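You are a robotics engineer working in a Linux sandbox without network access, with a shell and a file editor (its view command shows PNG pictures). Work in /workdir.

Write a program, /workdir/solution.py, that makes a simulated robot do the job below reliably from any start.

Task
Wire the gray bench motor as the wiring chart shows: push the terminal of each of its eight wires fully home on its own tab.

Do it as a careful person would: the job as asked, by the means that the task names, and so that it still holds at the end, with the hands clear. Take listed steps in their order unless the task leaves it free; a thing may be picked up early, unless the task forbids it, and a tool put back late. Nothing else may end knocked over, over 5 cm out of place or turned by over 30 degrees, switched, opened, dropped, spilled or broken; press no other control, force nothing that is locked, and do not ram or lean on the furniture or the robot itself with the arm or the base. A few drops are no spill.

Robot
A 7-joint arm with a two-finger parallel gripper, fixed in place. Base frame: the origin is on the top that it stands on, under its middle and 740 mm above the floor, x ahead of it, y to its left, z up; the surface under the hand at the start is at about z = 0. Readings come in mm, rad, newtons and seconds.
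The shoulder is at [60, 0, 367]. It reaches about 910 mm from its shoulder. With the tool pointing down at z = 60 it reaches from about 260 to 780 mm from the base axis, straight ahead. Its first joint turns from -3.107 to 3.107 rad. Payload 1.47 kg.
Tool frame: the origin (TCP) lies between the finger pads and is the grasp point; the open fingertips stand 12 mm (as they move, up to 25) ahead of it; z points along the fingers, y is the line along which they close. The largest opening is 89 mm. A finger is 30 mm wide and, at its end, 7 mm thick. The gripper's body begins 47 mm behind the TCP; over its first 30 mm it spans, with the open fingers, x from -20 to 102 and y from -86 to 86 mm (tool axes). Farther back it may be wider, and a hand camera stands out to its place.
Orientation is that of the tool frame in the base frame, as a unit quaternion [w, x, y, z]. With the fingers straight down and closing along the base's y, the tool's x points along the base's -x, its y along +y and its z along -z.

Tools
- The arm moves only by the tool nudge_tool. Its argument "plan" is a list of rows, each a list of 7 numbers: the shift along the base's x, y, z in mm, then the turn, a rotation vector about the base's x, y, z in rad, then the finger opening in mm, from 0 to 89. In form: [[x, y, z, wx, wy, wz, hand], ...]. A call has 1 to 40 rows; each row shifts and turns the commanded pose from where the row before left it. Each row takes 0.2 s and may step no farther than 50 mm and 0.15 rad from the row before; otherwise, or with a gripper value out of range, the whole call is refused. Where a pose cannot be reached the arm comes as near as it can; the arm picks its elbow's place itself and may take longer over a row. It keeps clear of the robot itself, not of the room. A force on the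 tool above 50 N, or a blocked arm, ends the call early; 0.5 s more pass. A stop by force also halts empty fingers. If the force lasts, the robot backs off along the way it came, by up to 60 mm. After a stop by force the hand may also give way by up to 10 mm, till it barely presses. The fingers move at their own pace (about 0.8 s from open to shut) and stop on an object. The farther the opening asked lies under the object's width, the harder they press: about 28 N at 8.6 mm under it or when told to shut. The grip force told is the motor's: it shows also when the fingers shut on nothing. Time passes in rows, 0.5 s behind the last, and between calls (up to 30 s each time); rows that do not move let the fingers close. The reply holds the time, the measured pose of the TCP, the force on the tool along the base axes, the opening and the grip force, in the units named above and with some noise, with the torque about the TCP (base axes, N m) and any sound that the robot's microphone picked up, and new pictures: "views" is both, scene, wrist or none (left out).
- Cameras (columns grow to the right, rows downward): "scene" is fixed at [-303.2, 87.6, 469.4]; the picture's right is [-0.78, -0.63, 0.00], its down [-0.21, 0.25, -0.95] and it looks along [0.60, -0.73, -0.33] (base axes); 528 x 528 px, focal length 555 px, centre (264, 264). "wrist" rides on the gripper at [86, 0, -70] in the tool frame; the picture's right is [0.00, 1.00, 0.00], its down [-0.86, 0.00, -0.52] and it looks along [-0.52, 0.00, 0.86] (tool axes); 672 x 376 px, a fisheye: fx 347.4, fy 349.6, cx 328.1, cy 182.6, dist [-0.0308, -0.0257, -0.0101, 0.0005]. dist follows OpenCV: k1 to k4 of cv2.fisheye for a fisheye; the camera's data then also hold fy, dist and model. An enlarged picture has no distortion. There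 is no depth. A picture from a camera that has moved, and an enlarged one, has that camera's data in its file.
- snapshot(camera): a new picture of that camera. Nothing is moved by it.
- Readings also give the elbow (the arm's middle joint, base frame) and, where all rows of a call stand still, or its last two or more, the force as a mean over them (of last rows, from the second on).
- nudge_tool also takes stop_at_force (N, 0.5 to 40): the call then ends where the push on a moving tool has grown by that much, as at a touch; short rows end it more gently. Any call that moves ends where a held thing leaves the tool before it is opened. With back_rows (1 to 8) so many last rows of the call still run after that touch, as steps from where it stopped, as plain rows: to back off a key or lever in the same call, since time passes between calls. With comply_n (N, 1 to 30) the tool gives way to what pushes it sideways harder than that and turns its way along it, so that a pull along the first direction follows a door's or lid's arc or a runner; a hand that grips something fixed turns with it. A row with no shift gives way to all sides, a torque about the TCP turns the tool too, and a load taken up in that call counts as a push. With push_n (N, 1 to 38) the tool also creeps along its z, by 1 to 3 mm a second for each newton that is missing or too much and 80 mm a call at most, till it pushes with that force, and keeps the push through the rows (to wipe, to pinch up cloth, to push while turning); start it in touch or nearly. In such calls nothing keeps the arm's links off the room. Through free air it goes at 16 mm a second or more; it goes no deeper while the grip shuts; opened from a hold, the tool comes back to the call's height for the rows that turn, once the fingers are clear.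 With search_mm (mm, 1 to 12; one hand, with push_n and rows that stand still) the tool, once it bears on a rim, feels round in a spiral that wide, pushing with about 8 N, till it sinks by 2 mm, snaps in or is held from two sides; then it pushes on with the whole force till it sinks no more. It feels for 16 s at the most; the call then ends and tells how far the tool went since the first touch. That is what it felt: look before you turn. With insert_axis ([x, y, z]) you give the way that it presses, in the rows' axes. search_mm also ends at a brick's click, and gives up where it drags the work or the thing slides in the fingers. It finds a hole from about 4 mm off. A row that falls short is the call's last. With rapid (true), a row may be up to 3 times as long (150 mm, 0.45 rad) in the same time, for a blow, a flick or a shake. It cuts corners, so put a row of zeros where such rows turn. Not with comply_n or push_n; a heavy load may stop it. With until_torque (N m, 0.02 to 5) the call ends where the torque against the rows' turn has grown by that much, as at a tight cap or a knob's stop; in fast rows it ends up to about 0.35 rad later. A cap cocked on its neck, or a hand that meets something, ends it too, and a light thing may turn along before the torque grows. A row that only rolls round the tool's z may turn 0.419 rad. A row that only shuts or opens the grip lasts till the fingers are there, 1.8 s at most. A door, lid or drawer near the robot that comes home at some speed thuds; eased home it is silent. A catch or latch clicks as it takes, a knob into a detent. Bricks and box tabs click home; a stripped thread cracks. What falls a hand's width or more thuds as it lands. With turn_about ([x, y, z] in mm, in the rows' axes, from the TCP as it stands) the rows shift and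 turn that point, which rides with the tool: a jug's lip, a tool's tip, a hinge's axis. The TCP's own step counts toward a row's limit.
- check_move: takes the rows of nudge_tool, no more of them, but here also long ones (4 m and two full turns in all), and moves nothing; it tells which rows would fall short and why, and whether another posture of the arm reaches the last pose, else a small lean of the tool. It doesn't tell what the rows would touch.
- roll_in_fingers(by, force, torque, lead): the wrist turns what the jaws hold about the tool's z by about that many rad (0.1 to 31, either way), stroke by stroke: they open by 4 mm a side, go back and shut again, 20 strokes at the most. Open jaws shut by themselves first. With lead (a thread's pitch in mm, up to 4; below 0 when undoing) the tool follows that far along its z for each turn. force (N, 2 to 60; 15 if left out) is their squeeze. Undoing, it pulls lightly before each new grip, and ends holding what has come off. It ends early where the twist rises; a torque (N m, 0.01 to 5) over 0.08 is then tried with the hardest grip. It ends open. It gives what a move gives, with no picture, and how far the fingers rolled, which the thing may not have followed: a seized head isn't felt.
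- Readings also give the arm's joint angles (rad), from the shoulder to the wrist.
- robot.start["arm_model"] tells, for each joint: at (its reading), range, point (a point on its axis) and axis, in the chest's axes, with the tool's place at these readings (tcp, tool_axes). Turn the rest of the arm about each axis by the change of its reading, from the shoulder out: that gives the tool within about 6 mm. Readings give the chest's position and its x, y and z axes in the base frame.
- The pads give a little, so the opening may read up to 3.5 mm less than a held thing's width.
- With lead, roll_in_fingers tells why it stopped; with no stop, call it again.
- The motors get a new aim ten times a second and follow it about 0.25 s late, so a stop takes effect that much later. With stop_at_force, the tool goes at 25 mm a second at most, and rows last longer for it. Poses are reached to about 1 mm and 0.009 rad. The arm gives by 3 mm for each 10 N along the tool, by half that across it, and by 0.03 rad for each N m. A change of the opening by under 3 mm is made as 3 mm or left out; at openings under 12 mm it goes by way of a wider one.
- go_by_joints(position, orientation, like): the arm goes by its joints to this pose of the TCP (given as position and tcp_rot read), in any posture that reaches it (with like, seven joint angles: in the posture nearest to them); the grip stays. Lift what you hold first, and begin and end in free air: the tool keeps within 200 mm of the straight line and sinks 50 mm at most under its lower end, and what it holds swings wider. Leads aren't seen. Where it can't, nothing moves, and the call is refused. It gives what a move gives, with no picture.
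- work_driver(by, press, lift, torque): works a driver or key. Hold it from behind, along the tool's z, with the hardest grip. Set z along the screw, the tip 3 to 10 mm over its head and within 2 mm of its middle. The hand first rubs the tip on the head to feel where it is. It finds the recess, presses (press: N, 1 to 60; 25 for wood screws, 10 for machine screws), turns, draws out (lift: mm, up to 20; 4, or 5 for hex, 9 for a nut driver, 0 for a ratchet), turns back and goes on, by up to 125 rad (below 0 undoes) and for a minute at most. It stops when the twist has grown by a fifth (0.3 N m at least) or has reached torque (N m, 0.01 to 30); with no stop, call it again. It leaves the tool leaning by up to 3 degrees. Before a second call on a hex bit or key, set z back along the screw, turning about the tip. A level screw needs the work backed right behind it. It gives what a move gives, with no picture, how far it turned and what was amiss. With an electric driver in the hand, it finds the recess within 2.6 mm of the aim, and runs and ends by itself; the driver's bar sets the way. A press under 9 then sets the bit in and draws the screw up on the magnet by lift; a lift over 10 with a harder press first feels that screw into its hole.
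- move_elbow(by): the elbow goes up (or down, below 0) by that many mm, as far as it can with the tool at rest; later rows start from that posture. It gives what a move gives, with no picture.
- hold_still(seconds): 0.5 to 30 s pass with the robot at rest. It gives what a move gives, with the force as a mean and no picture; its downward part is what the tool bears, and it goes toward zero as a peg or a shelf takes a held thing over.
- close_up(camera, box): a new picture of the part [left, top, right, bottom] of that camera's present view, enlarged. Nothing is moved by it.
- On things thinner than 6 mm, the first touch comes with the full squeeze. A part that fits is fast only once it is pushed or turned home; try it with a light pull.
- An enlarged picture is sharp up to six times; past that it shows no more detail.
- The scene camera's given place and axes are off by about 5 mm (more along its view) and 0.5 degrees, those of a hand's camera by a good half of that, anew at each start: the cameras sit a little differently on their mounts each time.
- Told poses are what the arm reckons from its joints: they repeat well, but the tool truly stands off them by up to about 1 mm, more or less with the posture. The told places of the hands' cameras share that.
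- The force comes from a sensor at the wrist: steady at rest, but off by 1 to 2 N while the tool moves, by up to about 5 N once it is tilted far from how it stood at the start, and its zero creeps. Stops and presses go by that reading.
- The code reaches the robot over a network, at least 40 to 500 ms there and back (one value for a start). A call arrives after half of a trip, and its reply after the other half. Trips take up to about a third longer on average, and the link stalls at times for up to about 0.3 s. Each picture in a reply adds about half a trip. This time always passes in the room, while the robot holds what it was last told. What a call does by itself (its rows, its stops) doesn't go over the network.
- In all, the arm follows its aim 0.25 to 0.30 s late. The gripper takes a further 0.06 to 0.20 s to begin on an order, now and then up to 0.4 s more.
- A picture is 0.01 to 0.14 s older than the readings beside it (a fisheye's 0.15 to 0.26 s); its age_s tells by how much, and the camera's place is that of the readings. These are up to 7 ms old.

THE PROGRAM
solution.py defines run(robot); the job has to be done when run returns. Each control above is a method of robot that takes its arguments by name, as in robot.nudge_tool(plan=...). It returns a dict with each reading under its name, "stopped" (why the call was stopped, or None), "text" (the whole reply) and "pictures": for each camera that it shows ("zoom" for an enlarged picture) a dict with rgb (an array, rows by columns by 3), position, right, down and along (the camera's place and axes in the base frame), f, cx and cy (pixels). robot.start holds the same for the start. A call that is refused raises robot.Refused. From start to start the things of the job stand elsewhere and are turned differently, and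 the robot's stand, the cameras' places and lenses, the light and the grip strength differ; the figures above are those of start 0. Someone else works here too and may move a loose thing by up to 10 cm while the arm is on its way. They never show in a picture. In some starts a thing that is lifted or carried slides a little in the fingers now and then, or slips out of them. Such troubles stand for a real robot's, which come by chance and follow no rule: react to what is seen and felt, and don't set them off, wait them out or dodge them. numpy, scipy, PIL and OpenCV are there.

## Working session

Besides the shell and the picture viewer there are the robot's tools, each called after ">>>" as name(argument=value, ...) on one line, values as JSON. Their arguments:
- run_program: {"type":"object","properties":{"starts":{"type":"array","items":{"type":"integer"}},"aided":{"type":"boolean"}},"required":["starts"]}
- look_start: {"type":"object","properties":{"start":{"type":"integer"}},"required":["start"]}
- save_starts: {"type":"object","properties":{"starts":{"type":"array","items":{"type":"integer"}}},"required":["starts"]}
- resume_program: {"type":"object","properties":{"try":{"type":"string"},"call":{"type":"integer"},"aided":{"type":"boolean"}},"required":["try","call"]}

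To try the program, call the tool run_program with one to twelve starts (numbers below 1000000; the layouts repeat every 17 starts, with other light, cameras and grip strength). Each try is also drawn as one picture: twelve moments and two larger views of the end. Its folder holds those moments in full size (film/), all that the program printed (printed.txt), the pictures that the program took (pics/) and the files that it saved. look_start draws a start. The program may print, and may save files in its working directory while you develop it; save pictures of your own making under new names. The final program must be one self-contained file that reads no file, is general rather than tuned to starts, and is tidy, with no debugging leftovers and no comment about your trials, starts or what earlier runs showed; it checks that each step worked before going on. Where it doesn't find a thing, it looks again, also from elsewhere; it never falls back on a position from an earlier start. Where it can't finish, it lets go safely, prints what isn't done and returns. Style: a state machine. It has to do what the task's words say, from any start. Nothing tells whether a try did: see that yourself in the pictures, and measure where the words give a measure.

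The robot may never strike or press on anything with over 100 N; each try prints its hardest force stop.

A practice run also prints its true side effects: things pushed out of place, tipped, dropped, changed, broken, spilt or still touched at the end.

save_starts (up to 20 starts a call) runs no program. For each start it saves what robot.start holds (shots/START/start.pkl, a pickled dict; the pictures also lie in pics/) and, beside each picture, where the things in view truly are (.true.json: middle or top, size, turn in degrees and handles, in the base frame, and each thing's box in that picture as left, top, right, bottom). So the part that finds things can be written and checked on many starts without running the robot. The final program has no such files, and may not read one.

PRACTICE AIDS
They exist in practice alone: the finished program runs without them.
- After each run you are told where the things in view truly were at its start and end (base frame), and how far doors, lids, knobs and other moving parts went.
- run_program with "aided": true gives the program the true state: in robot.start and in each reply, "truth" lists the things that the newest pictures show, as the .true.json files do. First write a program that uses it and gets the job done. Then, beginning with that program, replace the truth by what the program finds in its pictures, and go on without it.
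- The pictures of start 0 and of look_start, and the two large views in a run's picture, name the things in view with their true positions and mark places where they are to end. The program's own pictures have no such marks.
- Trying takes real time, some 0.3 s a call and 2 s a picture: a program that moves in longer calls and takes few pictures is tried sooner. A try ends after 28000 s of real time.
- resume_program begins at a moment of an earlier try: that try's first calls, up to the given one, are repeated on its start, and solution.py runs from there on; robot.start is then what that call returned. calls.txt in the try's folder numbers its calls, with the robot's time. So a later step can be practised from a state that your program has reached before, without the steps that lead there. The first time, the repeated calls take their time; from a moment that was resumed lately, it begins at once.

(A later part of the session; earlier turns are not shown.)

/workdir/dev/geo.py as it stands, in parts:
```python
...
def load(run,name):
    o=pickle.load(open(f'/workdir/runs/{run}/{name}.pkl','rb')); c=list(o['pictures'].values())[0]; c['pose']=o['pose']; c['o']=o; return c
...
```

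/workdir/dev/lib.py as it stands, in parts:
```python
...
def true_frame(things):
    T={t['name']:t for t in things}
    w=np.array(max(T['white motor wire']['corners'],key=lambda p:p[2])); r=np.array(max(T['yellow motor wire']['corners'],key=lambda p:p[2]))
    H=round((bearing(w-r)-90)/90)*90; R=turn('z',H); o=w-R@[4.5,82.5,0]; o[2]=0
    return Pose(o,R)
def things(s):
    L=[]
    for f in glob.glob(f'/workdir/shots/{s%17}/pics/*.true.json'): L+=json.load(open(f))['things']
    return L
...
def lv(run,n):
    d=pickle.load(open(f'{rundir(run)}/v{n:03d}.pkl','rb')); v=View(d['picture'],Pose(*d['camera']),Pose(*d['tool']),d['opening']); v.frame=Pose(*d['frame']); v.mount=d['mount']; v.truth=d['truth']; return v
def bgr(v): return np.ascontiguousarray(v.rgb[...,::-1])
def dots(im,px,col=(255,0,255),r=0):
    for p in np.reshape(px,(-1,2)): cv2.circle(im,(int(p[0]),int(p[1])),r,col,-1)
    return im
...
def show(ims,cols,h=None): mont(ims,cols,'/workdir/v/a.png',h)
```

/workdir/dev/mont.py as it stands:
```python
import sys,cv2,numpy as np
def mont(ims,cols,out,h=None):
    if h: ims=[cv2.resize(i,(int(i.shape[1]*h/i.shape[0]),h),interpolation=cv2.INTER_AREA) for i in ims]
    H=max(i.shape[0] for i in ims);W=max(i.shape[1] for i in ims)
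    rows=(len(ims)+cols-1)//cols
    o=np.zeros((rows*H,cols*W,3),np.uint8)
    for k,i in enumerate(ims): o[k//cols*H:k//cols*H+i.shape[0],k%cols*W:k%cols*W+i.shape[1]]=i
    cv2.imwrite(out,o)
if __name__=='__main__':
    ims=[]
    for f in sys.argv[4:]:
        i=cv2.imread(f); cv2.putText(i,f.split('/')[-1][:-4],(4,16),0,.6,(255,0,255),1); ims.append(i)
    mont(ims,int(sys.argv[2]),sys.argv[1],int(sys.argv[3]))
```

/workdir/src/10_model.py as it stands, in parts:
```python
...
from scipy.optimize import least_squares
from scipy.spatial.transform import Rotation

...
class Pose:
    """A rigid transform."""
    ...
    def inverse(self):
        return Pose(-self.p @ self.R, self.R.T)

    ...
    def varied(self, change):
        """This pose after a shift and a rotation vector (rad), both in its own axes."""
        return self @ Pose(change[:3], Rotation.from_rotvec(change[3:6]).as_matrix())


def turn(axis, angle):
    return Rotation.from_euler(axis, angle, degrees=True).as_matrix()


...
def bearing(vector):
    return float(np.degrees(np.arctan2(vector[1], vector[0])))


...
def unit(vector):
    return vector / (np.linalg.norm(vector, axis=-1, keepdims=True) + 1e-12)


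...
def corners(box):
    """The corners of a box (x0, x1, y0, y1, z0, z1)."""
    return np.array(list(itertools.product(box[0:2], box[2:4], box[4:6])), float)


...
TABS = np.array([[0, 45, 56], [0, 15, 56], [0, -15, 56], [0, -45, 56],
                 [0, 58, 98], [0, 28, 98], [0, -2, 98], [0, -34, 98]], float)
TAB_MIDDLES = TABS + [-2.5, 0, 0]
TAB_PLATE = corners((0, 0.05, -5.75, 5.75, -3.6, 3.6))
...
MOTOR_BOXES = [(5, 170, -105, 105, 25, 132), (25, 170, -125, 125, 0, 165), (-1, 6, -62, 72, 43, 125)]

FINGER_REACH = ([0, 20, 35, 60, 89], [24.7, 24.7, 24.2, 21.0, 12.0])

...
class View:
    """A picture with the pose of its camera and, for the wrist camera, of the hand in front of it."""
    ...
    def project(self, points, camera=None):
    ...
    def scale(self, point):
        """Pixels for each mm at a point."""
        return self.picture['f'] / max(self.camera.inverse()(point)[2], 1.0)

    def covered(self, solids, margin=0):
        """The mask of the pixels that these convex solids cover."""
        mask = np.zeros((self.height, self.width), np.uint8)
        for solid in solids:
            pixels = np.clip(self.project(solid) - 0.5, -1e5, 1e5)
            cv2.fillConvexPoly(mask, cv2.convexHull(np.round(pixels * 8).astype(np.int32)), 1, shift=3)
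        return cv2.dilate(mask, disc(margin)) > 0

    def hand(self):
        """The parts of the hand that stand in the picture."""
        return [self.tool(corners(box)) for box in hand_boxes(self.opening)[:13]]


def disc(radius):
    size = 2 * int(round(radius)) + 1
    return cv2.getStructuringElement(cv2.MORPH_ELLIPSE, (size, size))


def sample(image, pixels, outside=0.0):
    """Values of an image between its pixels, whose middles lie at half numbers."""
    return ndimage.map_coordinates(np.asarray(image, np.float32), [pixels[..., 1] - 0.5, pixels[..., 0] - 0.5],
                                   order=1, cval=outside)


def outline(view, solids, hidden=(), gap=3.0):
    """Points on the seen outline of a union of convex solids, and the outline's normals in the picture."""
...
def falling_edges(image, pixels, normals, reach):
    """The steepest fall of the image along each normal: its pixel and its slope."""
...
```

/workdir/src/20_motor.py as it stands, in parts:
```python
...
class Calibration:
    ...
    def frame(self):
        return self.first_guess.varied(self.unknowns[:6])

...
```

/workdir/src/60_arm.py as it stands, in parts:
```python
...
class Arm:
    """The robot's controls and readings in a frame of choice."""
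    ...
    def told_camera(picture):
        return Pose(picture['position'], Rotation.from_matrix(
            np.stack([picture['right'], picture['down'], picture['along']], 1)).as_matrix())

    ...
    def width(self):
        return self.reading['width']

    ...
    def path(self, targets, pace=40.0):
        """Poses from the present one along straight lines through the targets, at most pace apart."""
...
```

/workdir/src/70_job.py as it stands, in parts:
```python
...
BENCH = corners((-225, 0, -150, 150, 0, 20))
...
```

```bash
cd /workdir && cat > dev/col.py <<'E'
import sys; sys.path.insert(0,'/workdir/dev')
from lib import *
names='yellow brown red orange black white blue green'.split()
import matplotlib
E
python -c "import matplotlib" ; cat > dev/col.py <<'E'
import sys; sys.path.insert(0,'/workdir/dev')
from lib import *
names='yellow brown red orange black white blue green'.split()
cols=[(0,220,220),(40,60,120),(0,0,255),(0,140,255),(0,0,0),(200,200,200),(255,0,0),(0,180,0)]
im=np.full((800,1600,3),255,np.uint8)
def feat(rgb,ref):
    L=np.log(rgb+12.)-np.log(ref+12.); return np.stack([L[...,0]-L[...,1],L[...,2]-L[...,1],np.log((rgb.max(-1)+12)/(ref.max()+12))],-1)
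def plot(f,c):
    dots(im,np.stack([350+f[:,0]*250,480-f[:,1]*280],1),c); dots(im,np.stack([1150+f[:,0]*250,200-f[:,2]*250],1),c)
acc={n:[] for n in names}
for s in (1,2,3,6,9,10,11,15):
    T={t['name']:t for t in things(s)}
    for k in (12,13,14):
        v=lv(f'015_start{s}',k); rgb=cv2.GaussianBlur(v.rgb.astype(np.float32),(0,0),.8)
        free=~v.covered(v.hand()+[corners(b) for b in MOTOR_BOXES],6); ref=np.median(rgb[free],0); f=feat(rgb,ref)
        if k==12:
            ch=lv(f'015_start{s}',11); print(s,ref,np.median(ch.rgb[170:490,60:600].reshape(-1,3),0),np.median(ch.rgb[560:640,200:400].reshape(-1,3),0))
        plot(feat(cv2.medianBlur(v.rgb,41).astype(float),ref)[free][::150],(255,0,255))
        for n,c in zip(names,cols):
            t=T[n+' spade terminal']; P=true_frame(things(s)).inverse()(Pose(t['centre'],turn('z',t['yaw']+90))([[x,y,3.3] for x in np.linspace(1,10,6) for y in (-2,0,2)]+[[x,y,2] for x in np.linspace(-10,-4,5) for y in (-.5,.5)]))
            px=v.project(P).astype(int).clip(0,671); g=f[px[:,1],px[:,0]]; acc[n].append(g); plot(g,c)
for n in names: a=np.vstack(acc[n]); print(n,np.median(a,0),np.percentile(a,3,0),np.percentile(a,97,0))
cv2.imwrite('v/a.png',im)
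E
python dev/col.py
```

```text
1 [168.58 141.57  94.72] [123. 119. 111.] [152. 156. 147.]
2 [175.27 150.7  106.95] [165. 166. 163.] [193. 202. 198.]
3 [177.03 152.28 102.81] [141. 142. 134.] [167. 175. 165.]
6 [162.71 138.94  93.37] [148. 145. 136.] [179. 186. 175.]
9 [143.27 119.02  78.54] [123. 118. 110.] [148. 150. 140.]
10 [193.69 164.02 109.69] [164. 162. 152.] [193. 200. 187.]
11 [157.71 127.55  83.06] [144. 136. 126.] [172. 170. 157.]
15 [169.66 140.48  94.57] [137. 133. 125.] [162. 164. 155.]
yellow [-0.03 -0.77  0.21] [-0.06 -1.08  0.15] [-0.02 -0.43  0.27]
brown [ 0.18  0.1  -0.51] [ 0.08  0.04 -0.6 ] [ 0.23  0.21 -0.32]
red [ 0.96  0.2  -0.1 ] [ 0.6   0.14 -0.27] [1.13 0.29 0.01]
orange [ 0.46 -0.57  0.14] [ 0.37 -0.73  0.09] [ 0.49 -0.18  0.22]
black [-0.18  0.34 -1.08] [-0.2   0.32 -1.23] [-0.15  0.38 -0.79]
white [-0.17  0.28  0.17] [-0.18  0.27  0.07] [-0.16  0.3   0.25]
blue [-0.52  0.96 -0.04] [-0.63  0.86 -0.13] [-0.4   1.04  0.05]
green [-1.03 -0.09 -0.15] [-1.17 -0.13 -0.25] [-0.89 -0.03 -0.08]Traceback (most recent call last):
  File "<string>", line 1, in <module>
    import matplotlib
ModuleNotFoundError: No module named 'matplotlib'
```

View /workdir/v/a.png

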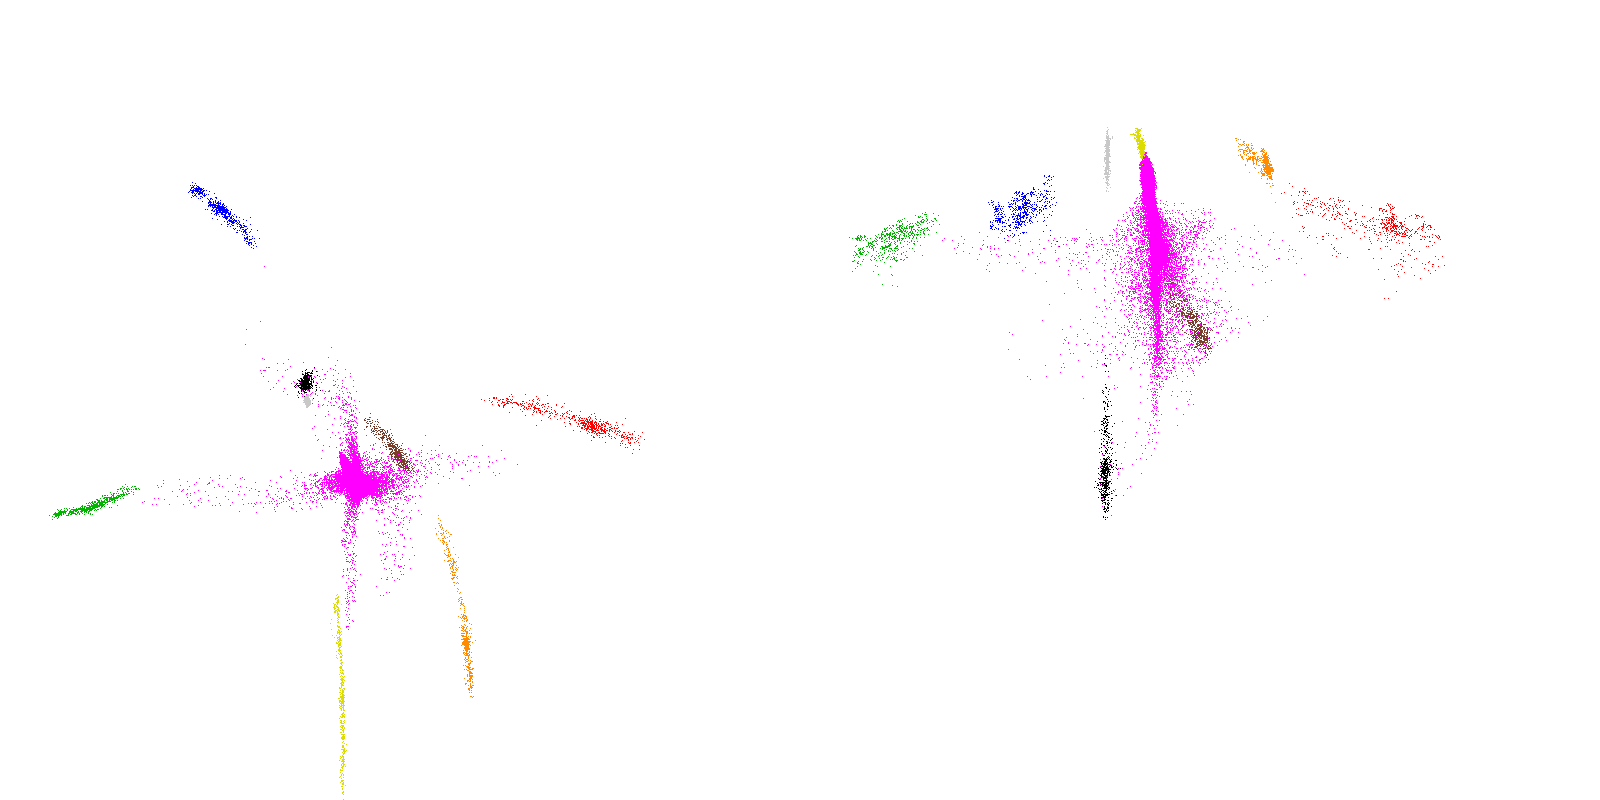

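```bash
cd /workdir && python - <<'E'
p='src/10_model.py'; s=open(p).read()
s=s.replace("from scipy.spatial.transform import Rotation","from scipy.spatial import cKDTree\nfrom scipy.spatial.transform import Rotation")
s=s.replace("FINGER_REACH =","""# A terminal's frame lies at its middle, with x toward its mouth and y across its width.
HALF_LENGTH, HALF_WIDTH, HALF_HEIGHT = 13.5, 5.3, 3.3
SLEEVE = corners((-2.5, HALF_LENGTH, -HALF_WIDTH, HALF_WIDTH, -HALF_HEIGHT, HALF_HEIGHT))
BARREL = np.array([turn('x', angle) @ [x, 3.2, 0] for x in (-HALF_LENGTH, -2.5) for angle in range(0, 360, 30)])

FINGER_REACH =""")
s=s.replace("TAB_MIDDLES =","TAB_NAMES = ['START', 'COM', 'RUN', 'CAP', 'LINE', 'NEUT', 'LINK', 'GND']\nTAB_MIDDLES =")
open(p,'w').write(s)
E
cat > src/30_colours.py <<'E'
# ---------------------------------------------------------------- the chart and its colours

def read_swatches(view):
    """The paper's colour and those of the chart's eight patches in the order of TABS, or None."""
    smooth = cv2.GaussianBlur(view.rgb.astype(np.float32), (0, 0), 1.0)
    contrast = cv2.morphologyEx(smooth, cv2.MORPH_GRADIENT, disc(1)).max(2)
    count, labels, stats, middles = cv2.connectedComponentsWithStats((contrast < 12).astype(np.uint8), connectivity=4)
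    patches = []
    for label in np.nonzero((stats[:, 4] > 600) & (stats[:, 4] < 12000))[0]:
        sides = cv2.minAreaRect(np.argwhere(labels == label).astype(np.float32))[1]
        if stats[label, 4] > 0.85 * sides[0] * sides[1] and max(sides) < 1.7 * min(sides):
            patches.append(label)
    patches = [label for label in patches if 0.6 < stats[label, 4] / np.median(stats[patches, 4]) < 1.6]
    if len(patches) != len(TABS):
        return None
    rays = view.rays(middles[patches])
    leftward, upward = (rays[:, 1:] / rays[:, :1]).T
    order = [k for row in np.argsort(upward).reshape(2, 4) for k in sorted(row, key=lambda k: -leftward[k])]
    inside = np.isin(labels, patches).astype(np.uint8)
    paper = np.median(smooth[cv2.dilate(inside, disc(12)) > cv2.dilate(inside, disc(5))], axis=0)
    return paper, np.array([np.median(smooth[labels == patches[k]], axis=0) for k in order])


class Palette:
    """Tells for each pixel whose tab's colour it has."""

    TABLE = len(TABS)

    def __init__(self, paper, swatches, table):
        self.white = paper / paper.mean()
        paints = swatches / paper * 190
        shades = [(tab, np.hypot(paint, gloss) * light) for tab, paint in enumerate(paints)
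                  for gloss in (0, 20, 35, 50, 65, 80) if gloss < paint.max() for light in (0.5, 0.7, 1.0)]
        shades += [(self.TABLE, table / self.white * light * [warmth, 1, 1 / warmth])
                   for light in (0.2, 0.3, 0.45, 0.6, 0.8, 1.0, 1.3) for warmth in (0.97, 1.01, 1.05)]
        self.owners = np.array([owner for owner, _ in shades], np.uint8)
        self.tree = cKDTree(self._tones(np.array([shade for _, shade in shades])))
        self.vivid = np.nonzero(np.linalg.norm(self._tones(paints)[:, :2], axis=1) > 0.65)[0]

    @staticmethod
    def _tones(rgb):
        level = np.log(rgb + 12)
        return np.stack([level[..., 0] - level[..., 1], level[..., 2] - level[..., 1], 0.3 * level.max(-1)], -1)

    def labels(self, view):
        smooth = cv2.GaussianBlur(view.rgb.astype(np.float32), (0, 0), 0.8)
        labels = self.owners[self.tree.query(self._tones(smooth / self.white))[1]]
        # The blurred rim of a vivid thing looks like one of the dull colours.
        vivid = np.isin(labels, self.vivid).astype(np.uint8)
        labels[cv2.dilate(vivid, disc(2)) > vivid] = self.TABLE
        return labels


E
cat > src/40_terminals.py <<'E'
# ---------------------------------------------------------------- finding terminals and wires

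class Silhouette:
    """The pixels of one colour in one view."""

    def __init__(self, view, labels, tab, near):
        self.view, self.scale = view, view.scale(near)
        self.hidden = view.covered(view.hand(), 3) | ((labels != tab) & (labels != Palette.TABLE))
        mask = cv2.morphologyEx((labels == tab).astype(np.uint8), cv2.MORPH_CLOSE, disc(0.9 * self.scale))
        self.mask = cv2.GaussianBlur(mask.astype(np.float32), (0, 0), 1.0)
        self.hidden &= mask == 0

    def edges(self, pose, reach):
        """The terminal's outline in its own frame, and where the picture has it."""
        points, normals = outline(self.view, [pose(SLEEVE), pose(BARREL)], self.view.hand(), 0.6 * self.scale)
        pixels, slope = falling_edges(self.mask, self.view.project(points), normals, reach * self.scale)
        sharp = slope > 0.15
        return pose.inverse()(points[sharp]), normals[sharp] / self.scale, pixels[sharp]

    def agreement(self, pose):
        """The share of a terminal's outline that has the colour just inside and not just outside."""
        points, normals = outline(self.view, [pose(SLEEVE), pose(BARREL)], self.view.hand(), 0.6 * self.scale)
        pixels, step = self.view.project(points), normals * (1.0 + 0.5 * self.scale)
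        good = sample(self.mask, pixels - step) - sample(self.mask, pixels + step) > 0.5
        return good.sum() / max(len(good), 40)


ANY_POSE = np.array([20, 20, 20, 1.0, 1.0, 1.0])
NEAR_POSE = np.array([20, 20, 0.3, 0.05, 0.05, 1.0])
HELD_POSE = np.array([20, 2.0, 2.0, 0.01, 1.0, 0.1])


def fit_terminal(silhouettes, guess, spread, reaches=(3.0, 2.0, 1.2, 0.8)):
    """The pose near the guess that fits the silhouettes best, and how well it agrees with them (0 to 1)."""
    unknowns, spread = np.zeros(7), np.r_[spread, 0.2]
    for reach in reaches:
        edges = [silhouette.edges(guess.varied(unknowns), reach) for silhouette in silhouettes]

        def residuals(values):
            pose = guess.varied(values)
            misses = np.concatenate([((silhouette.view.project(pose(points)) - pixels) * normals).sum(1) + values[6]
                                     for silhouette, (points, normals, pixels) in zip(silhouettes, edges)])
            return np.r_[misses / (1 + (4 * misses / reach) ** 2) ** 0.35, 0.5 * values / spread]
        unknowns = least_squares(residuals, unknowns, x_scale=[1, 1, 1, 0.1, 0.1, 0.1, 1], max_nfev=12).x
    pose = guess.varied(unknowns)
    return pose, float(np.mean([silhouette.agreement(pose) for silhouette in silhouettes]))


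def pointing(direction, roll=0.0):
    """The axes of a terminal whose mouth points this way."""
    return turn('z', bearing(direction)) @ turn('y', -np.degrees(np.arcsin(unit(direction)[2]))) @ turn('x', roll)


class Survey:
    """What lies on a stretch of bench: the places that have one colour in all of several views."""

    STEP = 2.0

    def __init__(self, views, palette, region):
        self.views, self.labels = views, [palette.labels(view) for view in views]
        spans = [np.arange(low, high, self.STEP) for low, high in zip(region[0], [*region[-1][:2], 90])]
        self.grid = np.stack(np.meshgrid(*spans, indexing='ij'), -1) + self.STEP / 2
        bits, clear = [], np.zeros(self.grid.shape[:3], bool)
        for view, labels in zip(views, self.labels):
            blind = view.covered(view.hand() + [corners(box) for box in MOTOR_BOXES], 6)
            coded = blind.astype(np.uint16) << Palette.TABLE
            for tab in range(len(TABS)):
                mask = (labels == tab) & ~blind
                coded |= cv2.dilate(mask.astype(np.uint16), disc(2)) << tab
            pixels = np.clip(view.project(self.grid) + 1, 0, [view.width + 1, view.height + 1]).astype(int)
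            bits.append(np.pad(coded, 1, constant_values=1 << Palette.TABLE)[pixels[..., 1], pixels[..., 0]])
            clear |= bits[-1] == 0
        self.filled = [(sum((coded >> tab) & 1 for coded in bits) >= 2) & ~clear for tab in range(len(TABS))]
        self.points = [self.grid[filled] for filled in self.filled]

    def terminal(self, tab):
        """The pose of the loose terminal of this tab's colour, or None."""
        bulk = ndimage.uniform_filter(self.filled[tab].astype(np.float32), (5, 5, 3))
        best, best_agreement = None, 0.45
        for _ in range(4):
            if bulk.max() < 0.5 or best_agreement > 0.75:
                break
            thickest = self.grid[np.unravel_index(bulk.argmax(), bulk.shape)]
            lump = np.linalg.norm(self.grid - thickest, axis=-1) < 14
            sleeve = self.grid[lump & (bulk > 0.85 * bulk.max())].mean(0)
            bulk[lump] = 0
            silhouettes = [Silhouette(view, labels, tab, sleeve) for view, labels in zip(self.views, self.labels)]
            for guess in self._guesses(silhouettes, sleeve):
                pose, agreement = fit_terminal(silhouettes, guess, ANY_POSE)
                if agreement > best_agreement:
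                    best, best_agreement = pose, agreement
                if best_agreement > 0.8:
                    break
        self.agreement = best_agreement  #DEV
        return best

    @staticmethod
    def _guesses(silhouettes, sleeve):
        """The likeliest rough poses of a terminal whose sleeve is about here."""
        inside = [[x, y, 0] for x in (0, 5, 11) for y in (-3.5, 3.5)] + [[x, 0, 0] for x in range(-17, -2, 2)]
        outside = [[x, y, 0] for x in (-12, -8) for y in (-6.5, 6.5)] + [[18, y, 0] for y in (-3, 0, 3)]
        weights = np.r_[np.ones(len(inside)), -np.ones(len(outside))]
        guesses = [Pose(sleeve, turn('z', heading) @ turn('y', pitch)) @ Pose([-5, 0, 0])
                   for heading in range(0, 360, 10) for pitch in (0, -25, 25, 50)]
        scores = [sum(sample(silhouette.mask, silhouette.view.project(guess(inside + outside))) @ weights
                      for silhouette in silhouettes) - 4 * abs(guess.R[2, 0]) for guess in guesses]
        best = guesses[int(np.argmax(scores))]
        return [best @ Pose(R=turn('x', roll)) for roll in (0, 60, -60)]


E
cat > dev/sv.py <<'E'
import sys,time; sys.path.insert(0,'/workdir/dev')
from lib import *
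ims=[]
for s in (1,2,3,6,9,10,11,15):
    r=f'015_start{s}'; sw=read_swatches(lv(r,11)); V=[lv(r,k) for k in (12,13,14)]
    pal=Palette(*sw,np.median(V[1].rgb.reshape(-1,3),0)); t=time.time(); S=Survey(V,pal,BENCH); t1=time.time()
    T={t['name']:t for t in things(s)}; F=V[0].frame.inverse(); print(s,pal.vivid,[len(p) for p in S.points])
    for k,n in enumerate(NAMES):
        P=S.terminal(k); tt=T[n+' spade terminal']; Q=F@Pose(tt['centre'],turn('z',tt['yaw']+90))
        print('  ',n,None if P is None else (P.p-Q.p,Rotation.from_matrix(Q.R.T@P.R).as_rotvec(degrees=True).round(0)),round(S.agreement,2))
    print(t1-t,time.time()-t1)
    if s in (6,9,15): ims+=[paint(S.labels[0]),paint(S.labels[1]),plan(S)]
show(ims,3,480)
E
cat >> dev/lib.py <<'E'
NAMES='yellow brown red orange black white blue green'.split()
COLS=np.array([(0,220,220),(40,60,120),(0,0,255),(0,140,255),(0,0,0),(255,255,255),(255,0,0),(0,180,0),(170,170,170)],np.uint8)
def paint(l): return COLS[l]
def plan(S):
    im=np.full((672,672,3),170,np.uint8)
    for k,P in enumerate(S.points):
        c=tuple(int(x) for x in COLS[k]); dots(im,np.stack([336+2*P[:,1],470+2*P[:,0]],1),c,1); dots(im,np.stack([336+2*P[:,1],668-2*P[:,2]],1),c,1)
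    return im
E
python dev/sv.py | sed 's/array//g' | awk 'NR<=10 || NR>30 && NR<=50 || NR>70'
```

```text
1 [0 2 3 6 7] [2844, 2333, 3352, 6517, 1171, 2260, 2511, 2471]
   yellow (([1.54, 0.03, 0.79]), ([ 3., -1.,  0.])) 0.92
   brown (([0.82, 0.25, 0.77]), ([ 3.,  3., -1.])) 0.81
   red (([1.34, 0.35, 0.9 ]), ([-6., -2., -1.])) 0.94
   orange (([ 1.53, -0.17,  0.54]), ([-2.,  1., -1.])) 0.92
   black (([ 0.43, -0.69,  3.8 ]), ([63., -9.,  5.])) 0.67
   white (([ 0.82, -0.57,  1.18]), ([1., 2., 1.])) 0.96
   blue (([1.11, 0.06, 1.19]), ([-4., -1., -1.])) 0.95
   green (([ 1.03, -0.92,  1.27]), ([-1., -3.,  0.])) 0.96
0.6022167205810547 1.8914885520935059
6 [0 2 3 6 7] [2970, 2780, 2663, 7706, 1430, 2083, 2637, 1854]
   yellow (([ 0.74, -0.95,  0.57]), ([ 4., -3., -1.])) 0.91
   brown (([ 1.04, -0.  ,  1.75]), ([-10.,  28.,  -3.])) 0.52
   red (([ 0.76, -0.54,  0.42]), ([-6.,  2., -2.])) 0.92
   orange (([ 0.56, -1.04,  0.82]), ([ 8., -1., -0.])) 0.85
   black (([ 0.13, -0.5 ,  1.39]), ([-41.,  -3.,   1.])) 0.55
   white (([ 0.5 , -0.35,  0.1 ]), ([1., 1., 1.])) 0.96
   blue (([ 0.07, -0.63,  0.5 ]), ([-8.,  3., -2.])) 0.95
   green (([ 0.23, -0.72,  0.72]), ([-1., -2.,  0.])) 0.96
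0.5276923179626465 2.7024059295654297
9 [0 2 3 6 7] [2424, 3077, 2002, 5754, 817, 2203, 2859, 1777]
   yellow (([ 0.52, -1.61, -0.05]), ([ 4., -3., -1.])) 0.94
   brown (([ 0.5 , -0.64,  1.62]), ([49., -7.,  1.])) 0.79
   red (([ 0.28, -0.52, -0.24]), ([-8.,  2., -2.])) 0.9
   orange (([ 0.03, -1.13,  0.23]), ([-1., -1., -1.])) 0.92
   black (([ 0.35,  0.81, -1.96]), ([-68., -18., -18.])) 0.73
   white (([-0.11, -0.71,  0.24]), ([-6.,  3.,  3.])) 0.94
   blue (([ 0.19, -1.52,  0.08]), ([-1., -4., -0.])) 0.96
   green (([-0.89, -0.8 , -0.06]), ([ 1., -2.,  0.])) 0.95
0.5161502361297607 2.1772377490997314
15 [0 2 3 6 7] [3328, 3249, 4267, 6733, 1412, 2158, 2130, 2205]
   yellow (([0.26, 1.15, 1.33]), ([ 3., -5.,  0.])) 0.93
   brown (([0.68, 0.46, 1.54]), ([56., -1., -0.])) 0.63
   red (([1.09, 0.46, 0.44]), ([-5.,  1., -2.])) 0.92
   orange (([0.29, 0.78, 0.66]), ([ 2.,  1., -1.])) 0.91
   black (([-0.14,  0.99,  3.65]), ([58., -7.,  5.])) 0.66
   white (([0.65, 0.89, 0.61]), ([2., 2., 2.])) 0.95
   blue (([0.03, 1.26, 1.61]), ([-3., -2., -0.])) 0.95
   green (([-0.02,  0.5 ,  1.31]), ([ 0., -3., -0.])) 0.95
0.8758401870727539 5.434140920639038
```

View /workdir/v/a.png

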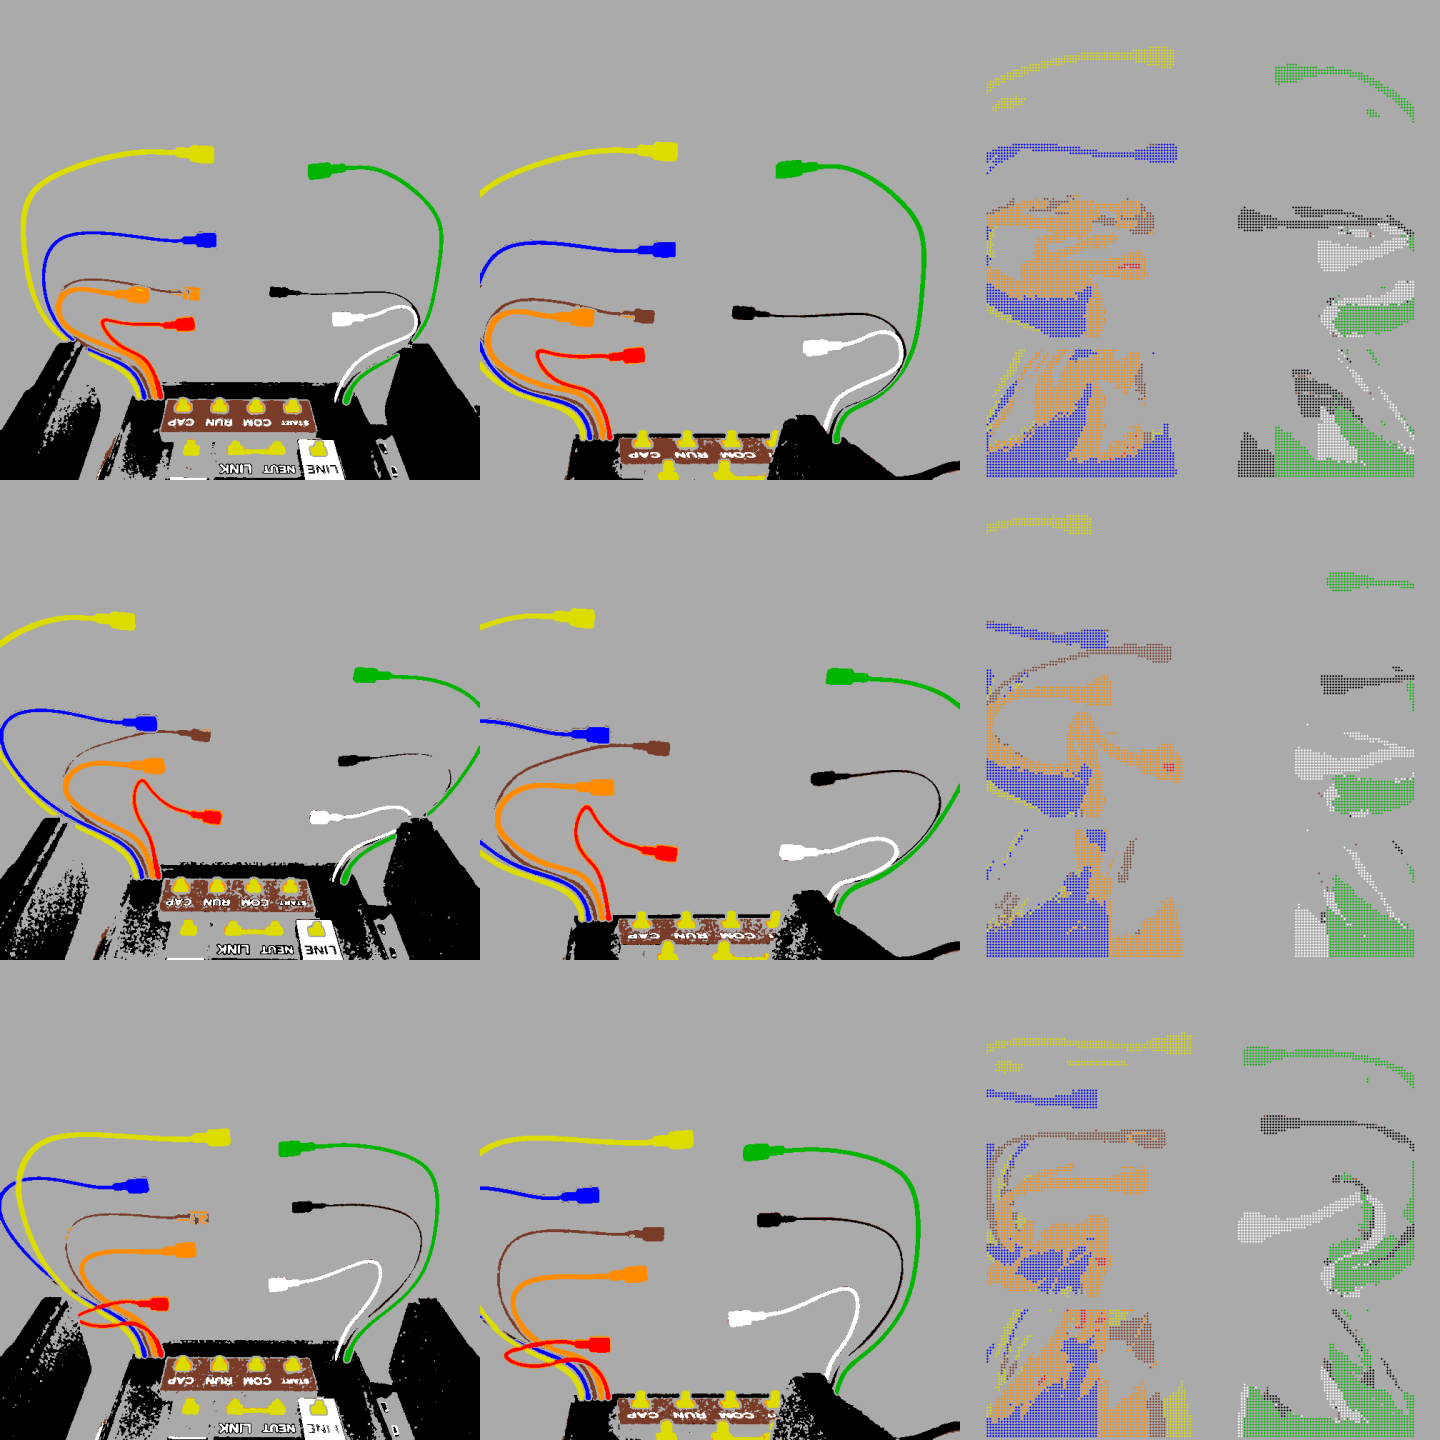

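```bash
cd /workdir && python - <<'E'
p='src/30_colours.py'; s=open(p).read()
a=s.index("        paints = swatches"); b=s.index("        self.owners")
s=s[:a]+"""        paints, table = swatches / paper * 190, table / self.white
        shades = [(self.TABLE, table * light * [warmth, 1, 1 / warmth])
                  for light in (0.2, 0.3, 0.45, 0.6, 0.8, 1.0, 1.3) for warmth in (0.97, 1.01, 1.05)]
        for tab, paint in enumerate(paints):
            looks = [np.hypot(paint, gloss) for gloss in (0, 25, 45, 65)]
            looks += [paint * light * [warmth, 1, 1 / warmth] for light in (0.6, 1.0) for warmth in (1.0, 1.1)]
            shades += [(tab, look * share + 0.8 * table * (1 - share)) for look in looks for share in (1.0, 0.8, 0.6)]
"""+s[b:]
open(p,'w').write(s)
p='src/40_terminals.py'; s=open(p).read()
a=s.index("        bits, clear"); b=s.index("        self.points")
s=s[:a]+"""        colours, sightings = np.full(self.grid.shape[:3], 255, np.uint8), 0
        for view, labels in zip(views, self.labels):
            bits = sum(cv2.dilate((labels == tab).astype(np.uint8), disc(1)) << tab for tab in range(len(TABS)))
            bits[view.covered(view.hand() + [corners(box) for box in MOTOR_BOXES], 6)] = 255
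            pixels = np.clip(view.project(self.grid) + 1, 0, [view.width + 1, view.height + 1]).astype(int)
            bits = np.pad(bits, 1, constant_values=255)[pixels[..., 1], pixels[..., 0]]
            colours, sightings = colours & bits, sightings + (bits != 255)
        self.filled = [((colours >> tab) & 1 == 1) & (sightings >= 2) for tab in range(len(TABS))]
"""+s[b:]
s=s.replace("np.r_[spread, 0.2]","np.r_[spread, 0.5]")
open(p,'w').write(s)
E
sed -i 's/470+2\*P\[:,0\]/460+2*P[:,0]/' dev/lib.py
python dev/sv.py | sed 's/array//g' | grep "brown\|black\|\[0 2"
```

```text
1 [0 2 3 6 7] [1588, 1202, 1582, 1849, 1134, 1399, 1287, 1609]
   brown (([0.81, 0.42, 1.41]), ([ 2., -3.,  0.])) 0.93
   black (([ 0.75, -0.07,  1.77]), ([-7.,  7.,  1.])) 0.8
2 [0 2 3 6 7] [1866, 1404, 1290, 1714, 1156, 1746, 1329, 1276]
   brown (([-1.05, -0.43,  0.14]), ([ 3.,  4., -1.])) 0.84
   black (([-0.88, -0.49, -0.11]), ([-6.,  3.,  1.])) 0.82
3 [0 2 3 6 7] [1589, 1068, 1487, 1793, 1301, 1697, 1603, 1259]
   brown (([ 1.  , -0.16,  1.03]), ([ 4., -1.,  0.])) 0.89
   black (([ 0.92, -0.19,  2.53]), ([-34.,  -2.,   1.])) 0.91
6 [0 2 3 6 7] [1818, 1405, 1478, 1944, 1210, 1363, 1577, 1365]
   brown (([ 0.68, -0.35,  1.27]), ([-2.,  2., -2.])) 0.86
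   black (([-0.08, -0.33,  2.53]), ([-43.,   2.,   5.])) 0.86
9 [0 2 3 6 7] [1468, 1229, 1260, 1883, 1037, 1264, 1337, 1210]
   brown (([ 0.16, -0.61,  1.35]), ([-1.,  6., -2.])) 0.9
   black (([-0.48, -0.5 ,  2.03]), ([-38.,  -4.,  -1.])) 0.89
10 [0 2 3 6 7] [1888, 1709, 1340, 2029, 1282, 1787, 1319, 1423]
   brown (([-0.17,  1.48,  1.31]), ([ 6.,  0., -0.])) 0.84
   black (([0.13, 0.29, 3.17]), ([-27.,  -9.,  -3.])) 0.83
11 [0 2 3 6 7] [1564, 1158, 1640, 1820, 1189, 1710, 1386, 1425]
   brown (([-0.38, -0.09,  1.5 ]), ([17., -5.,  2.])) 0.79
   black (([ 0.09, -0.02,  2.53]), ([-39.,  -4.,  -1.])) 0.86
15 [0 2 3 6 7] [1725, 1390, 1908, 1812, 1191, 1575, 1144, 1436]
   brown (([0.37, 0.55, 1.08]), ([ 4.,  2., -1.])) 0.84
   black (([-0.29,  1.03,  3.44]), ([-38.,  -1.,   2.])) 0.87
```

View /workdir/v/a.png

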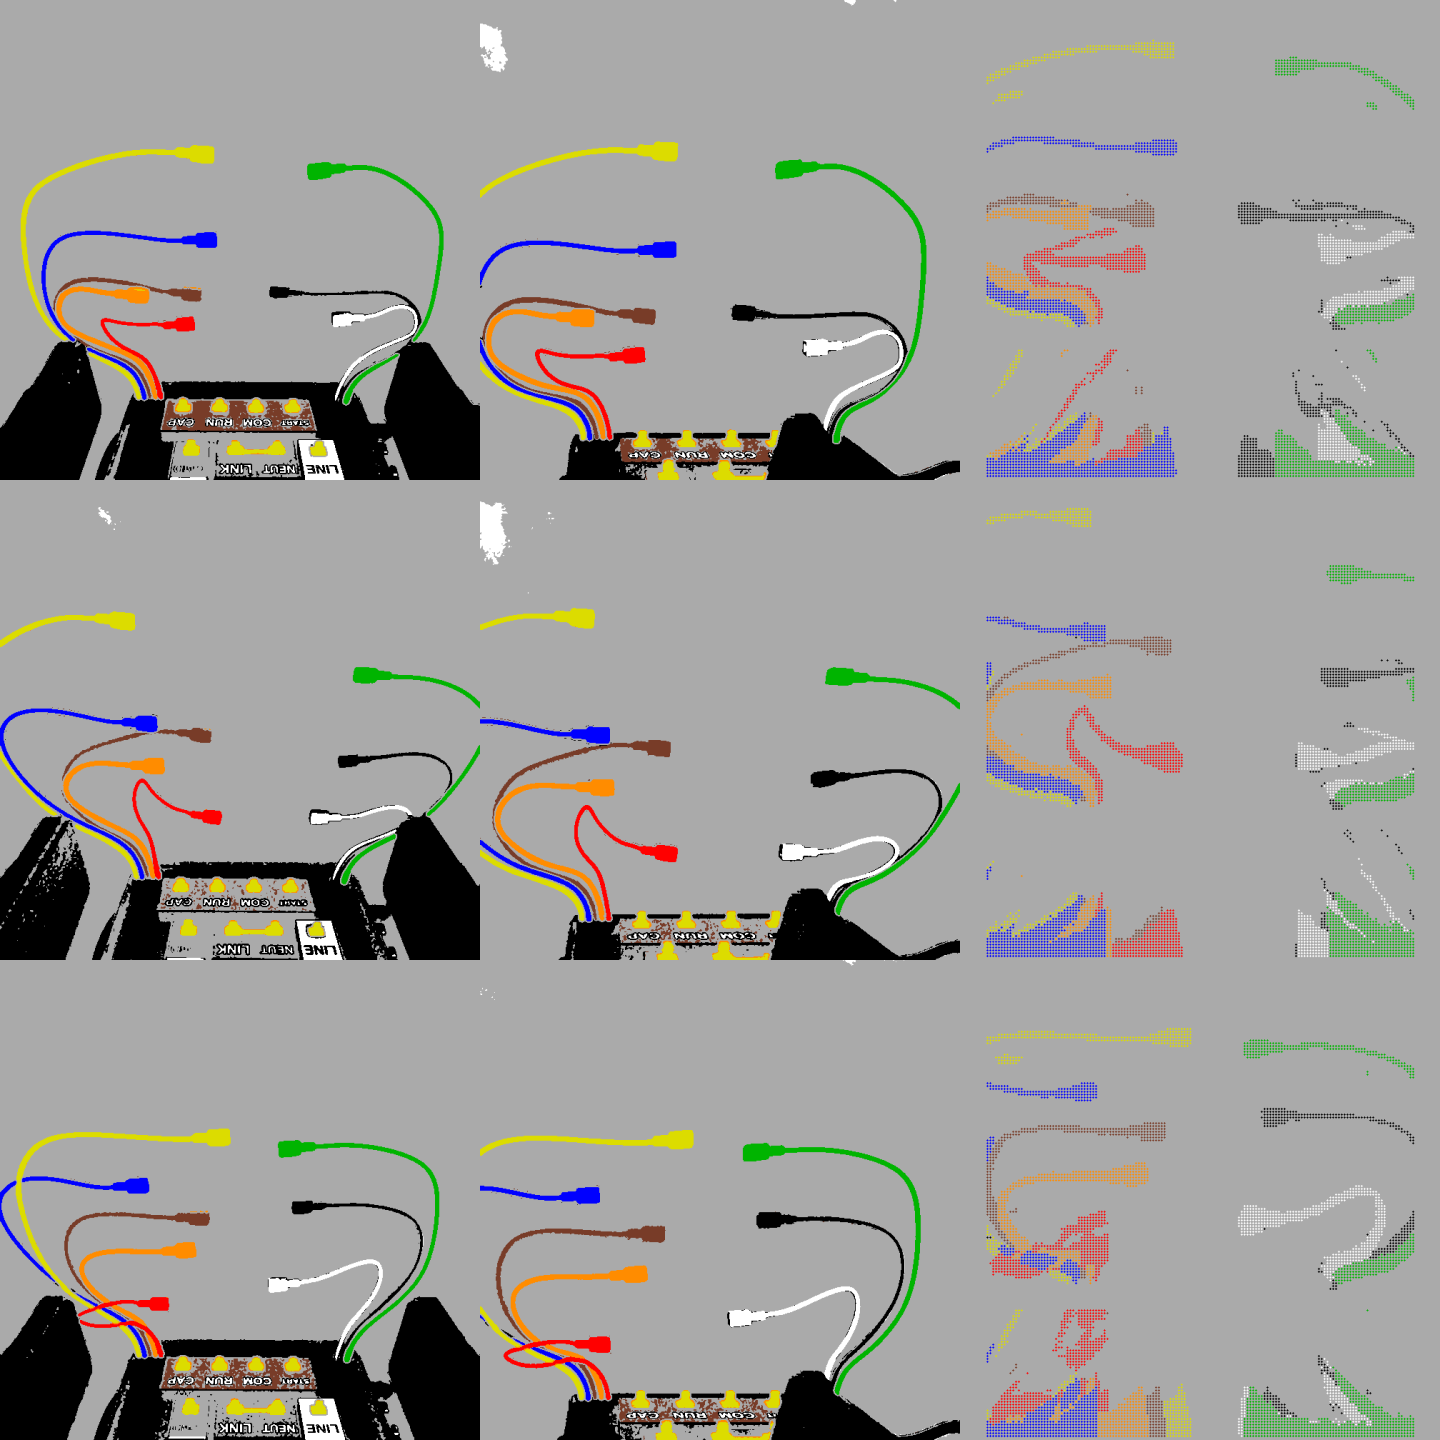

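```bash
cd /workdir && python - <<'E'
p='src/30_colours.py'; s=open(p).read()
s=s.replace("        for tab, paint in enumerate(paints):","        shades += [(self.TABLE, np.hypot(table, glare)) for glare in (70, 110)]\n        for tab, paint in enumerate(paints):")
open(p,'w').write(s)
E
cat > dev/cu.py <<'E'
import sys,time; sys.path.insert(0,'/workdir/dev')
from lib import *
def old(run,n):
    o=pickle.load(open(f'/workdir/runs/{run}/{n}.pkl','rb')); c=list(o['pictures'].values())[0]; p=o['pose']
    v=View(c,Arm.told_camera(c),Pose(p['position'],Rotation.from_quat(np.roll(p['tcp_rot'],-1)).as_matrix()),p['width']); v.truth=o.get('truth'); return v
ims=[]
if __name__=='__main__':
  for s in (6,9):
    r=f'015_start{s}'; pal=Palette(*read_swatches(lv(r,11)),np.median(lv(r,13).rgb.reshape(-1,3),0)); T={t['name']:t for t in things(s)}
    for k,n in enumerate(NAMES):
        v=old(f'014_start{s}',n); v.camera=v.camera.varied(lv(r,13).mount); tt=T[n+' spade terminal']; Q=Pose([*tt['centre'][:2],3.3],turn('z',tt['yaw']+90)); L=pal.labels(v)
        S=Silhouette(v,L,k,Q.p); out=[]
        for sp in (NEAR_POSE,ANY_POSE):
            P,a=fit_terminal([S],Q,sp); out+=[P.p-Q.p,Rotation.from_matrix(Q.R.T@P.R).as_rotvec(degrees=True).round(0),round(a,2)]
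        print(n,*out)
        if s==6 and k in (0,1,4,5):
            px=v.project(outline(v,[P(SLEEVE),P(BARREL)])[0]); ims+=[dots(bgr(v),px,r=1)[100:640,170:500],dots(paint(L),px,r=1)[100:640,170:500]]
  show(ims,4)
E
python dev/cu.py
```

```text
yellow [ 0.96 -0.47  0.  ] [-0. -0. -1.] 0.96 [ 0.97  0.27 -1.1 ] [-0. -1. -1.] 0.95
brown [ 1.23 -0.17  0.01] [-0. -0. -0.] 0.84 [ 1.06 -3.79  6.  ] [-0.  7. -0.] 0.82
red [ 0.58 -0.22  0.  ] [-0. -0.  0.] 0.4 [ 0.46 -0.03  0.48] [-1. -4.  1.] 0.4
orange [ 0.95 -0.67 -0.  ] [ 0. -0. -0.] 0.83 [ 0.96  0.92 -2.31] [ 1. -2. -0.] 0.83
black [-0.41 -0.06  0.01] [ 0. -1.  0.] 0.63 [-0.13  2.08  2.93] [ 2. -0.  0.] 0.63
white [-0.4  -0.3   0.01] [-3. -1.  1.] 0.87 [-0.35 -0.43 -0.37] [ -5. -15.  -1.] 0.92
blue [0.26 0.03 0.  ] [ 0. -0. -0.] 0.96 [ 0.49  0.34 -0.46] [ 1. -1.  0.] 0.97
green [-0.37 -0.28  0.01] [ 0. -1.  0.] 0.96 [-0.48  0.65  1.32] [ 0. -1.  0.] 0.96
yellow [ 0.27 -0.23  0.  ] [ 0. -0.  0.] 0.96 [ 0.3   0.29 -0.78] [-0. -1.  0.] 0.96
brown [-0.1   0.75 -0.  ] [-0.  1. -1.] 0.84 [-0.27 -2.07  4.87] [-1.  8. -1.] 0.91
red [-0.1   0.26  0.  ] [-0. -1.  0.] 0.92 [ 0.28  1.35 -1.08] [-0. -2.  0.] 0.92
orange [-0.06 -0.09 -0.  ] [-0. -0. -0.] 0.96 [-0.06  1.51 -2.36] [-1. -2. -0.] 0.95
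black [-1.83 -0.6   0.01] [ 0. -0. -1.] 0.61 [-1.97 -1.81 -2.5 ] [ 11. -32.   5.] 0.69
white [-1.28 -1.31 -0.01] [1. 1. 1.] 0.7 [ 1.93 -7.32 -6.26] [3. 3. 3.] 0.83
blue [-0.28 -0.19  0.  ] [-0. -0.  1.] 0.93 [-1.17 -1.28  1.43] [-0.  0.  0.] 0.92
green [-2.26 -0.11  0.01] [-0. -1. -0.] 0.96 [-2.25  0.67  1.11] [-0. -1. -0.] 0.96
```

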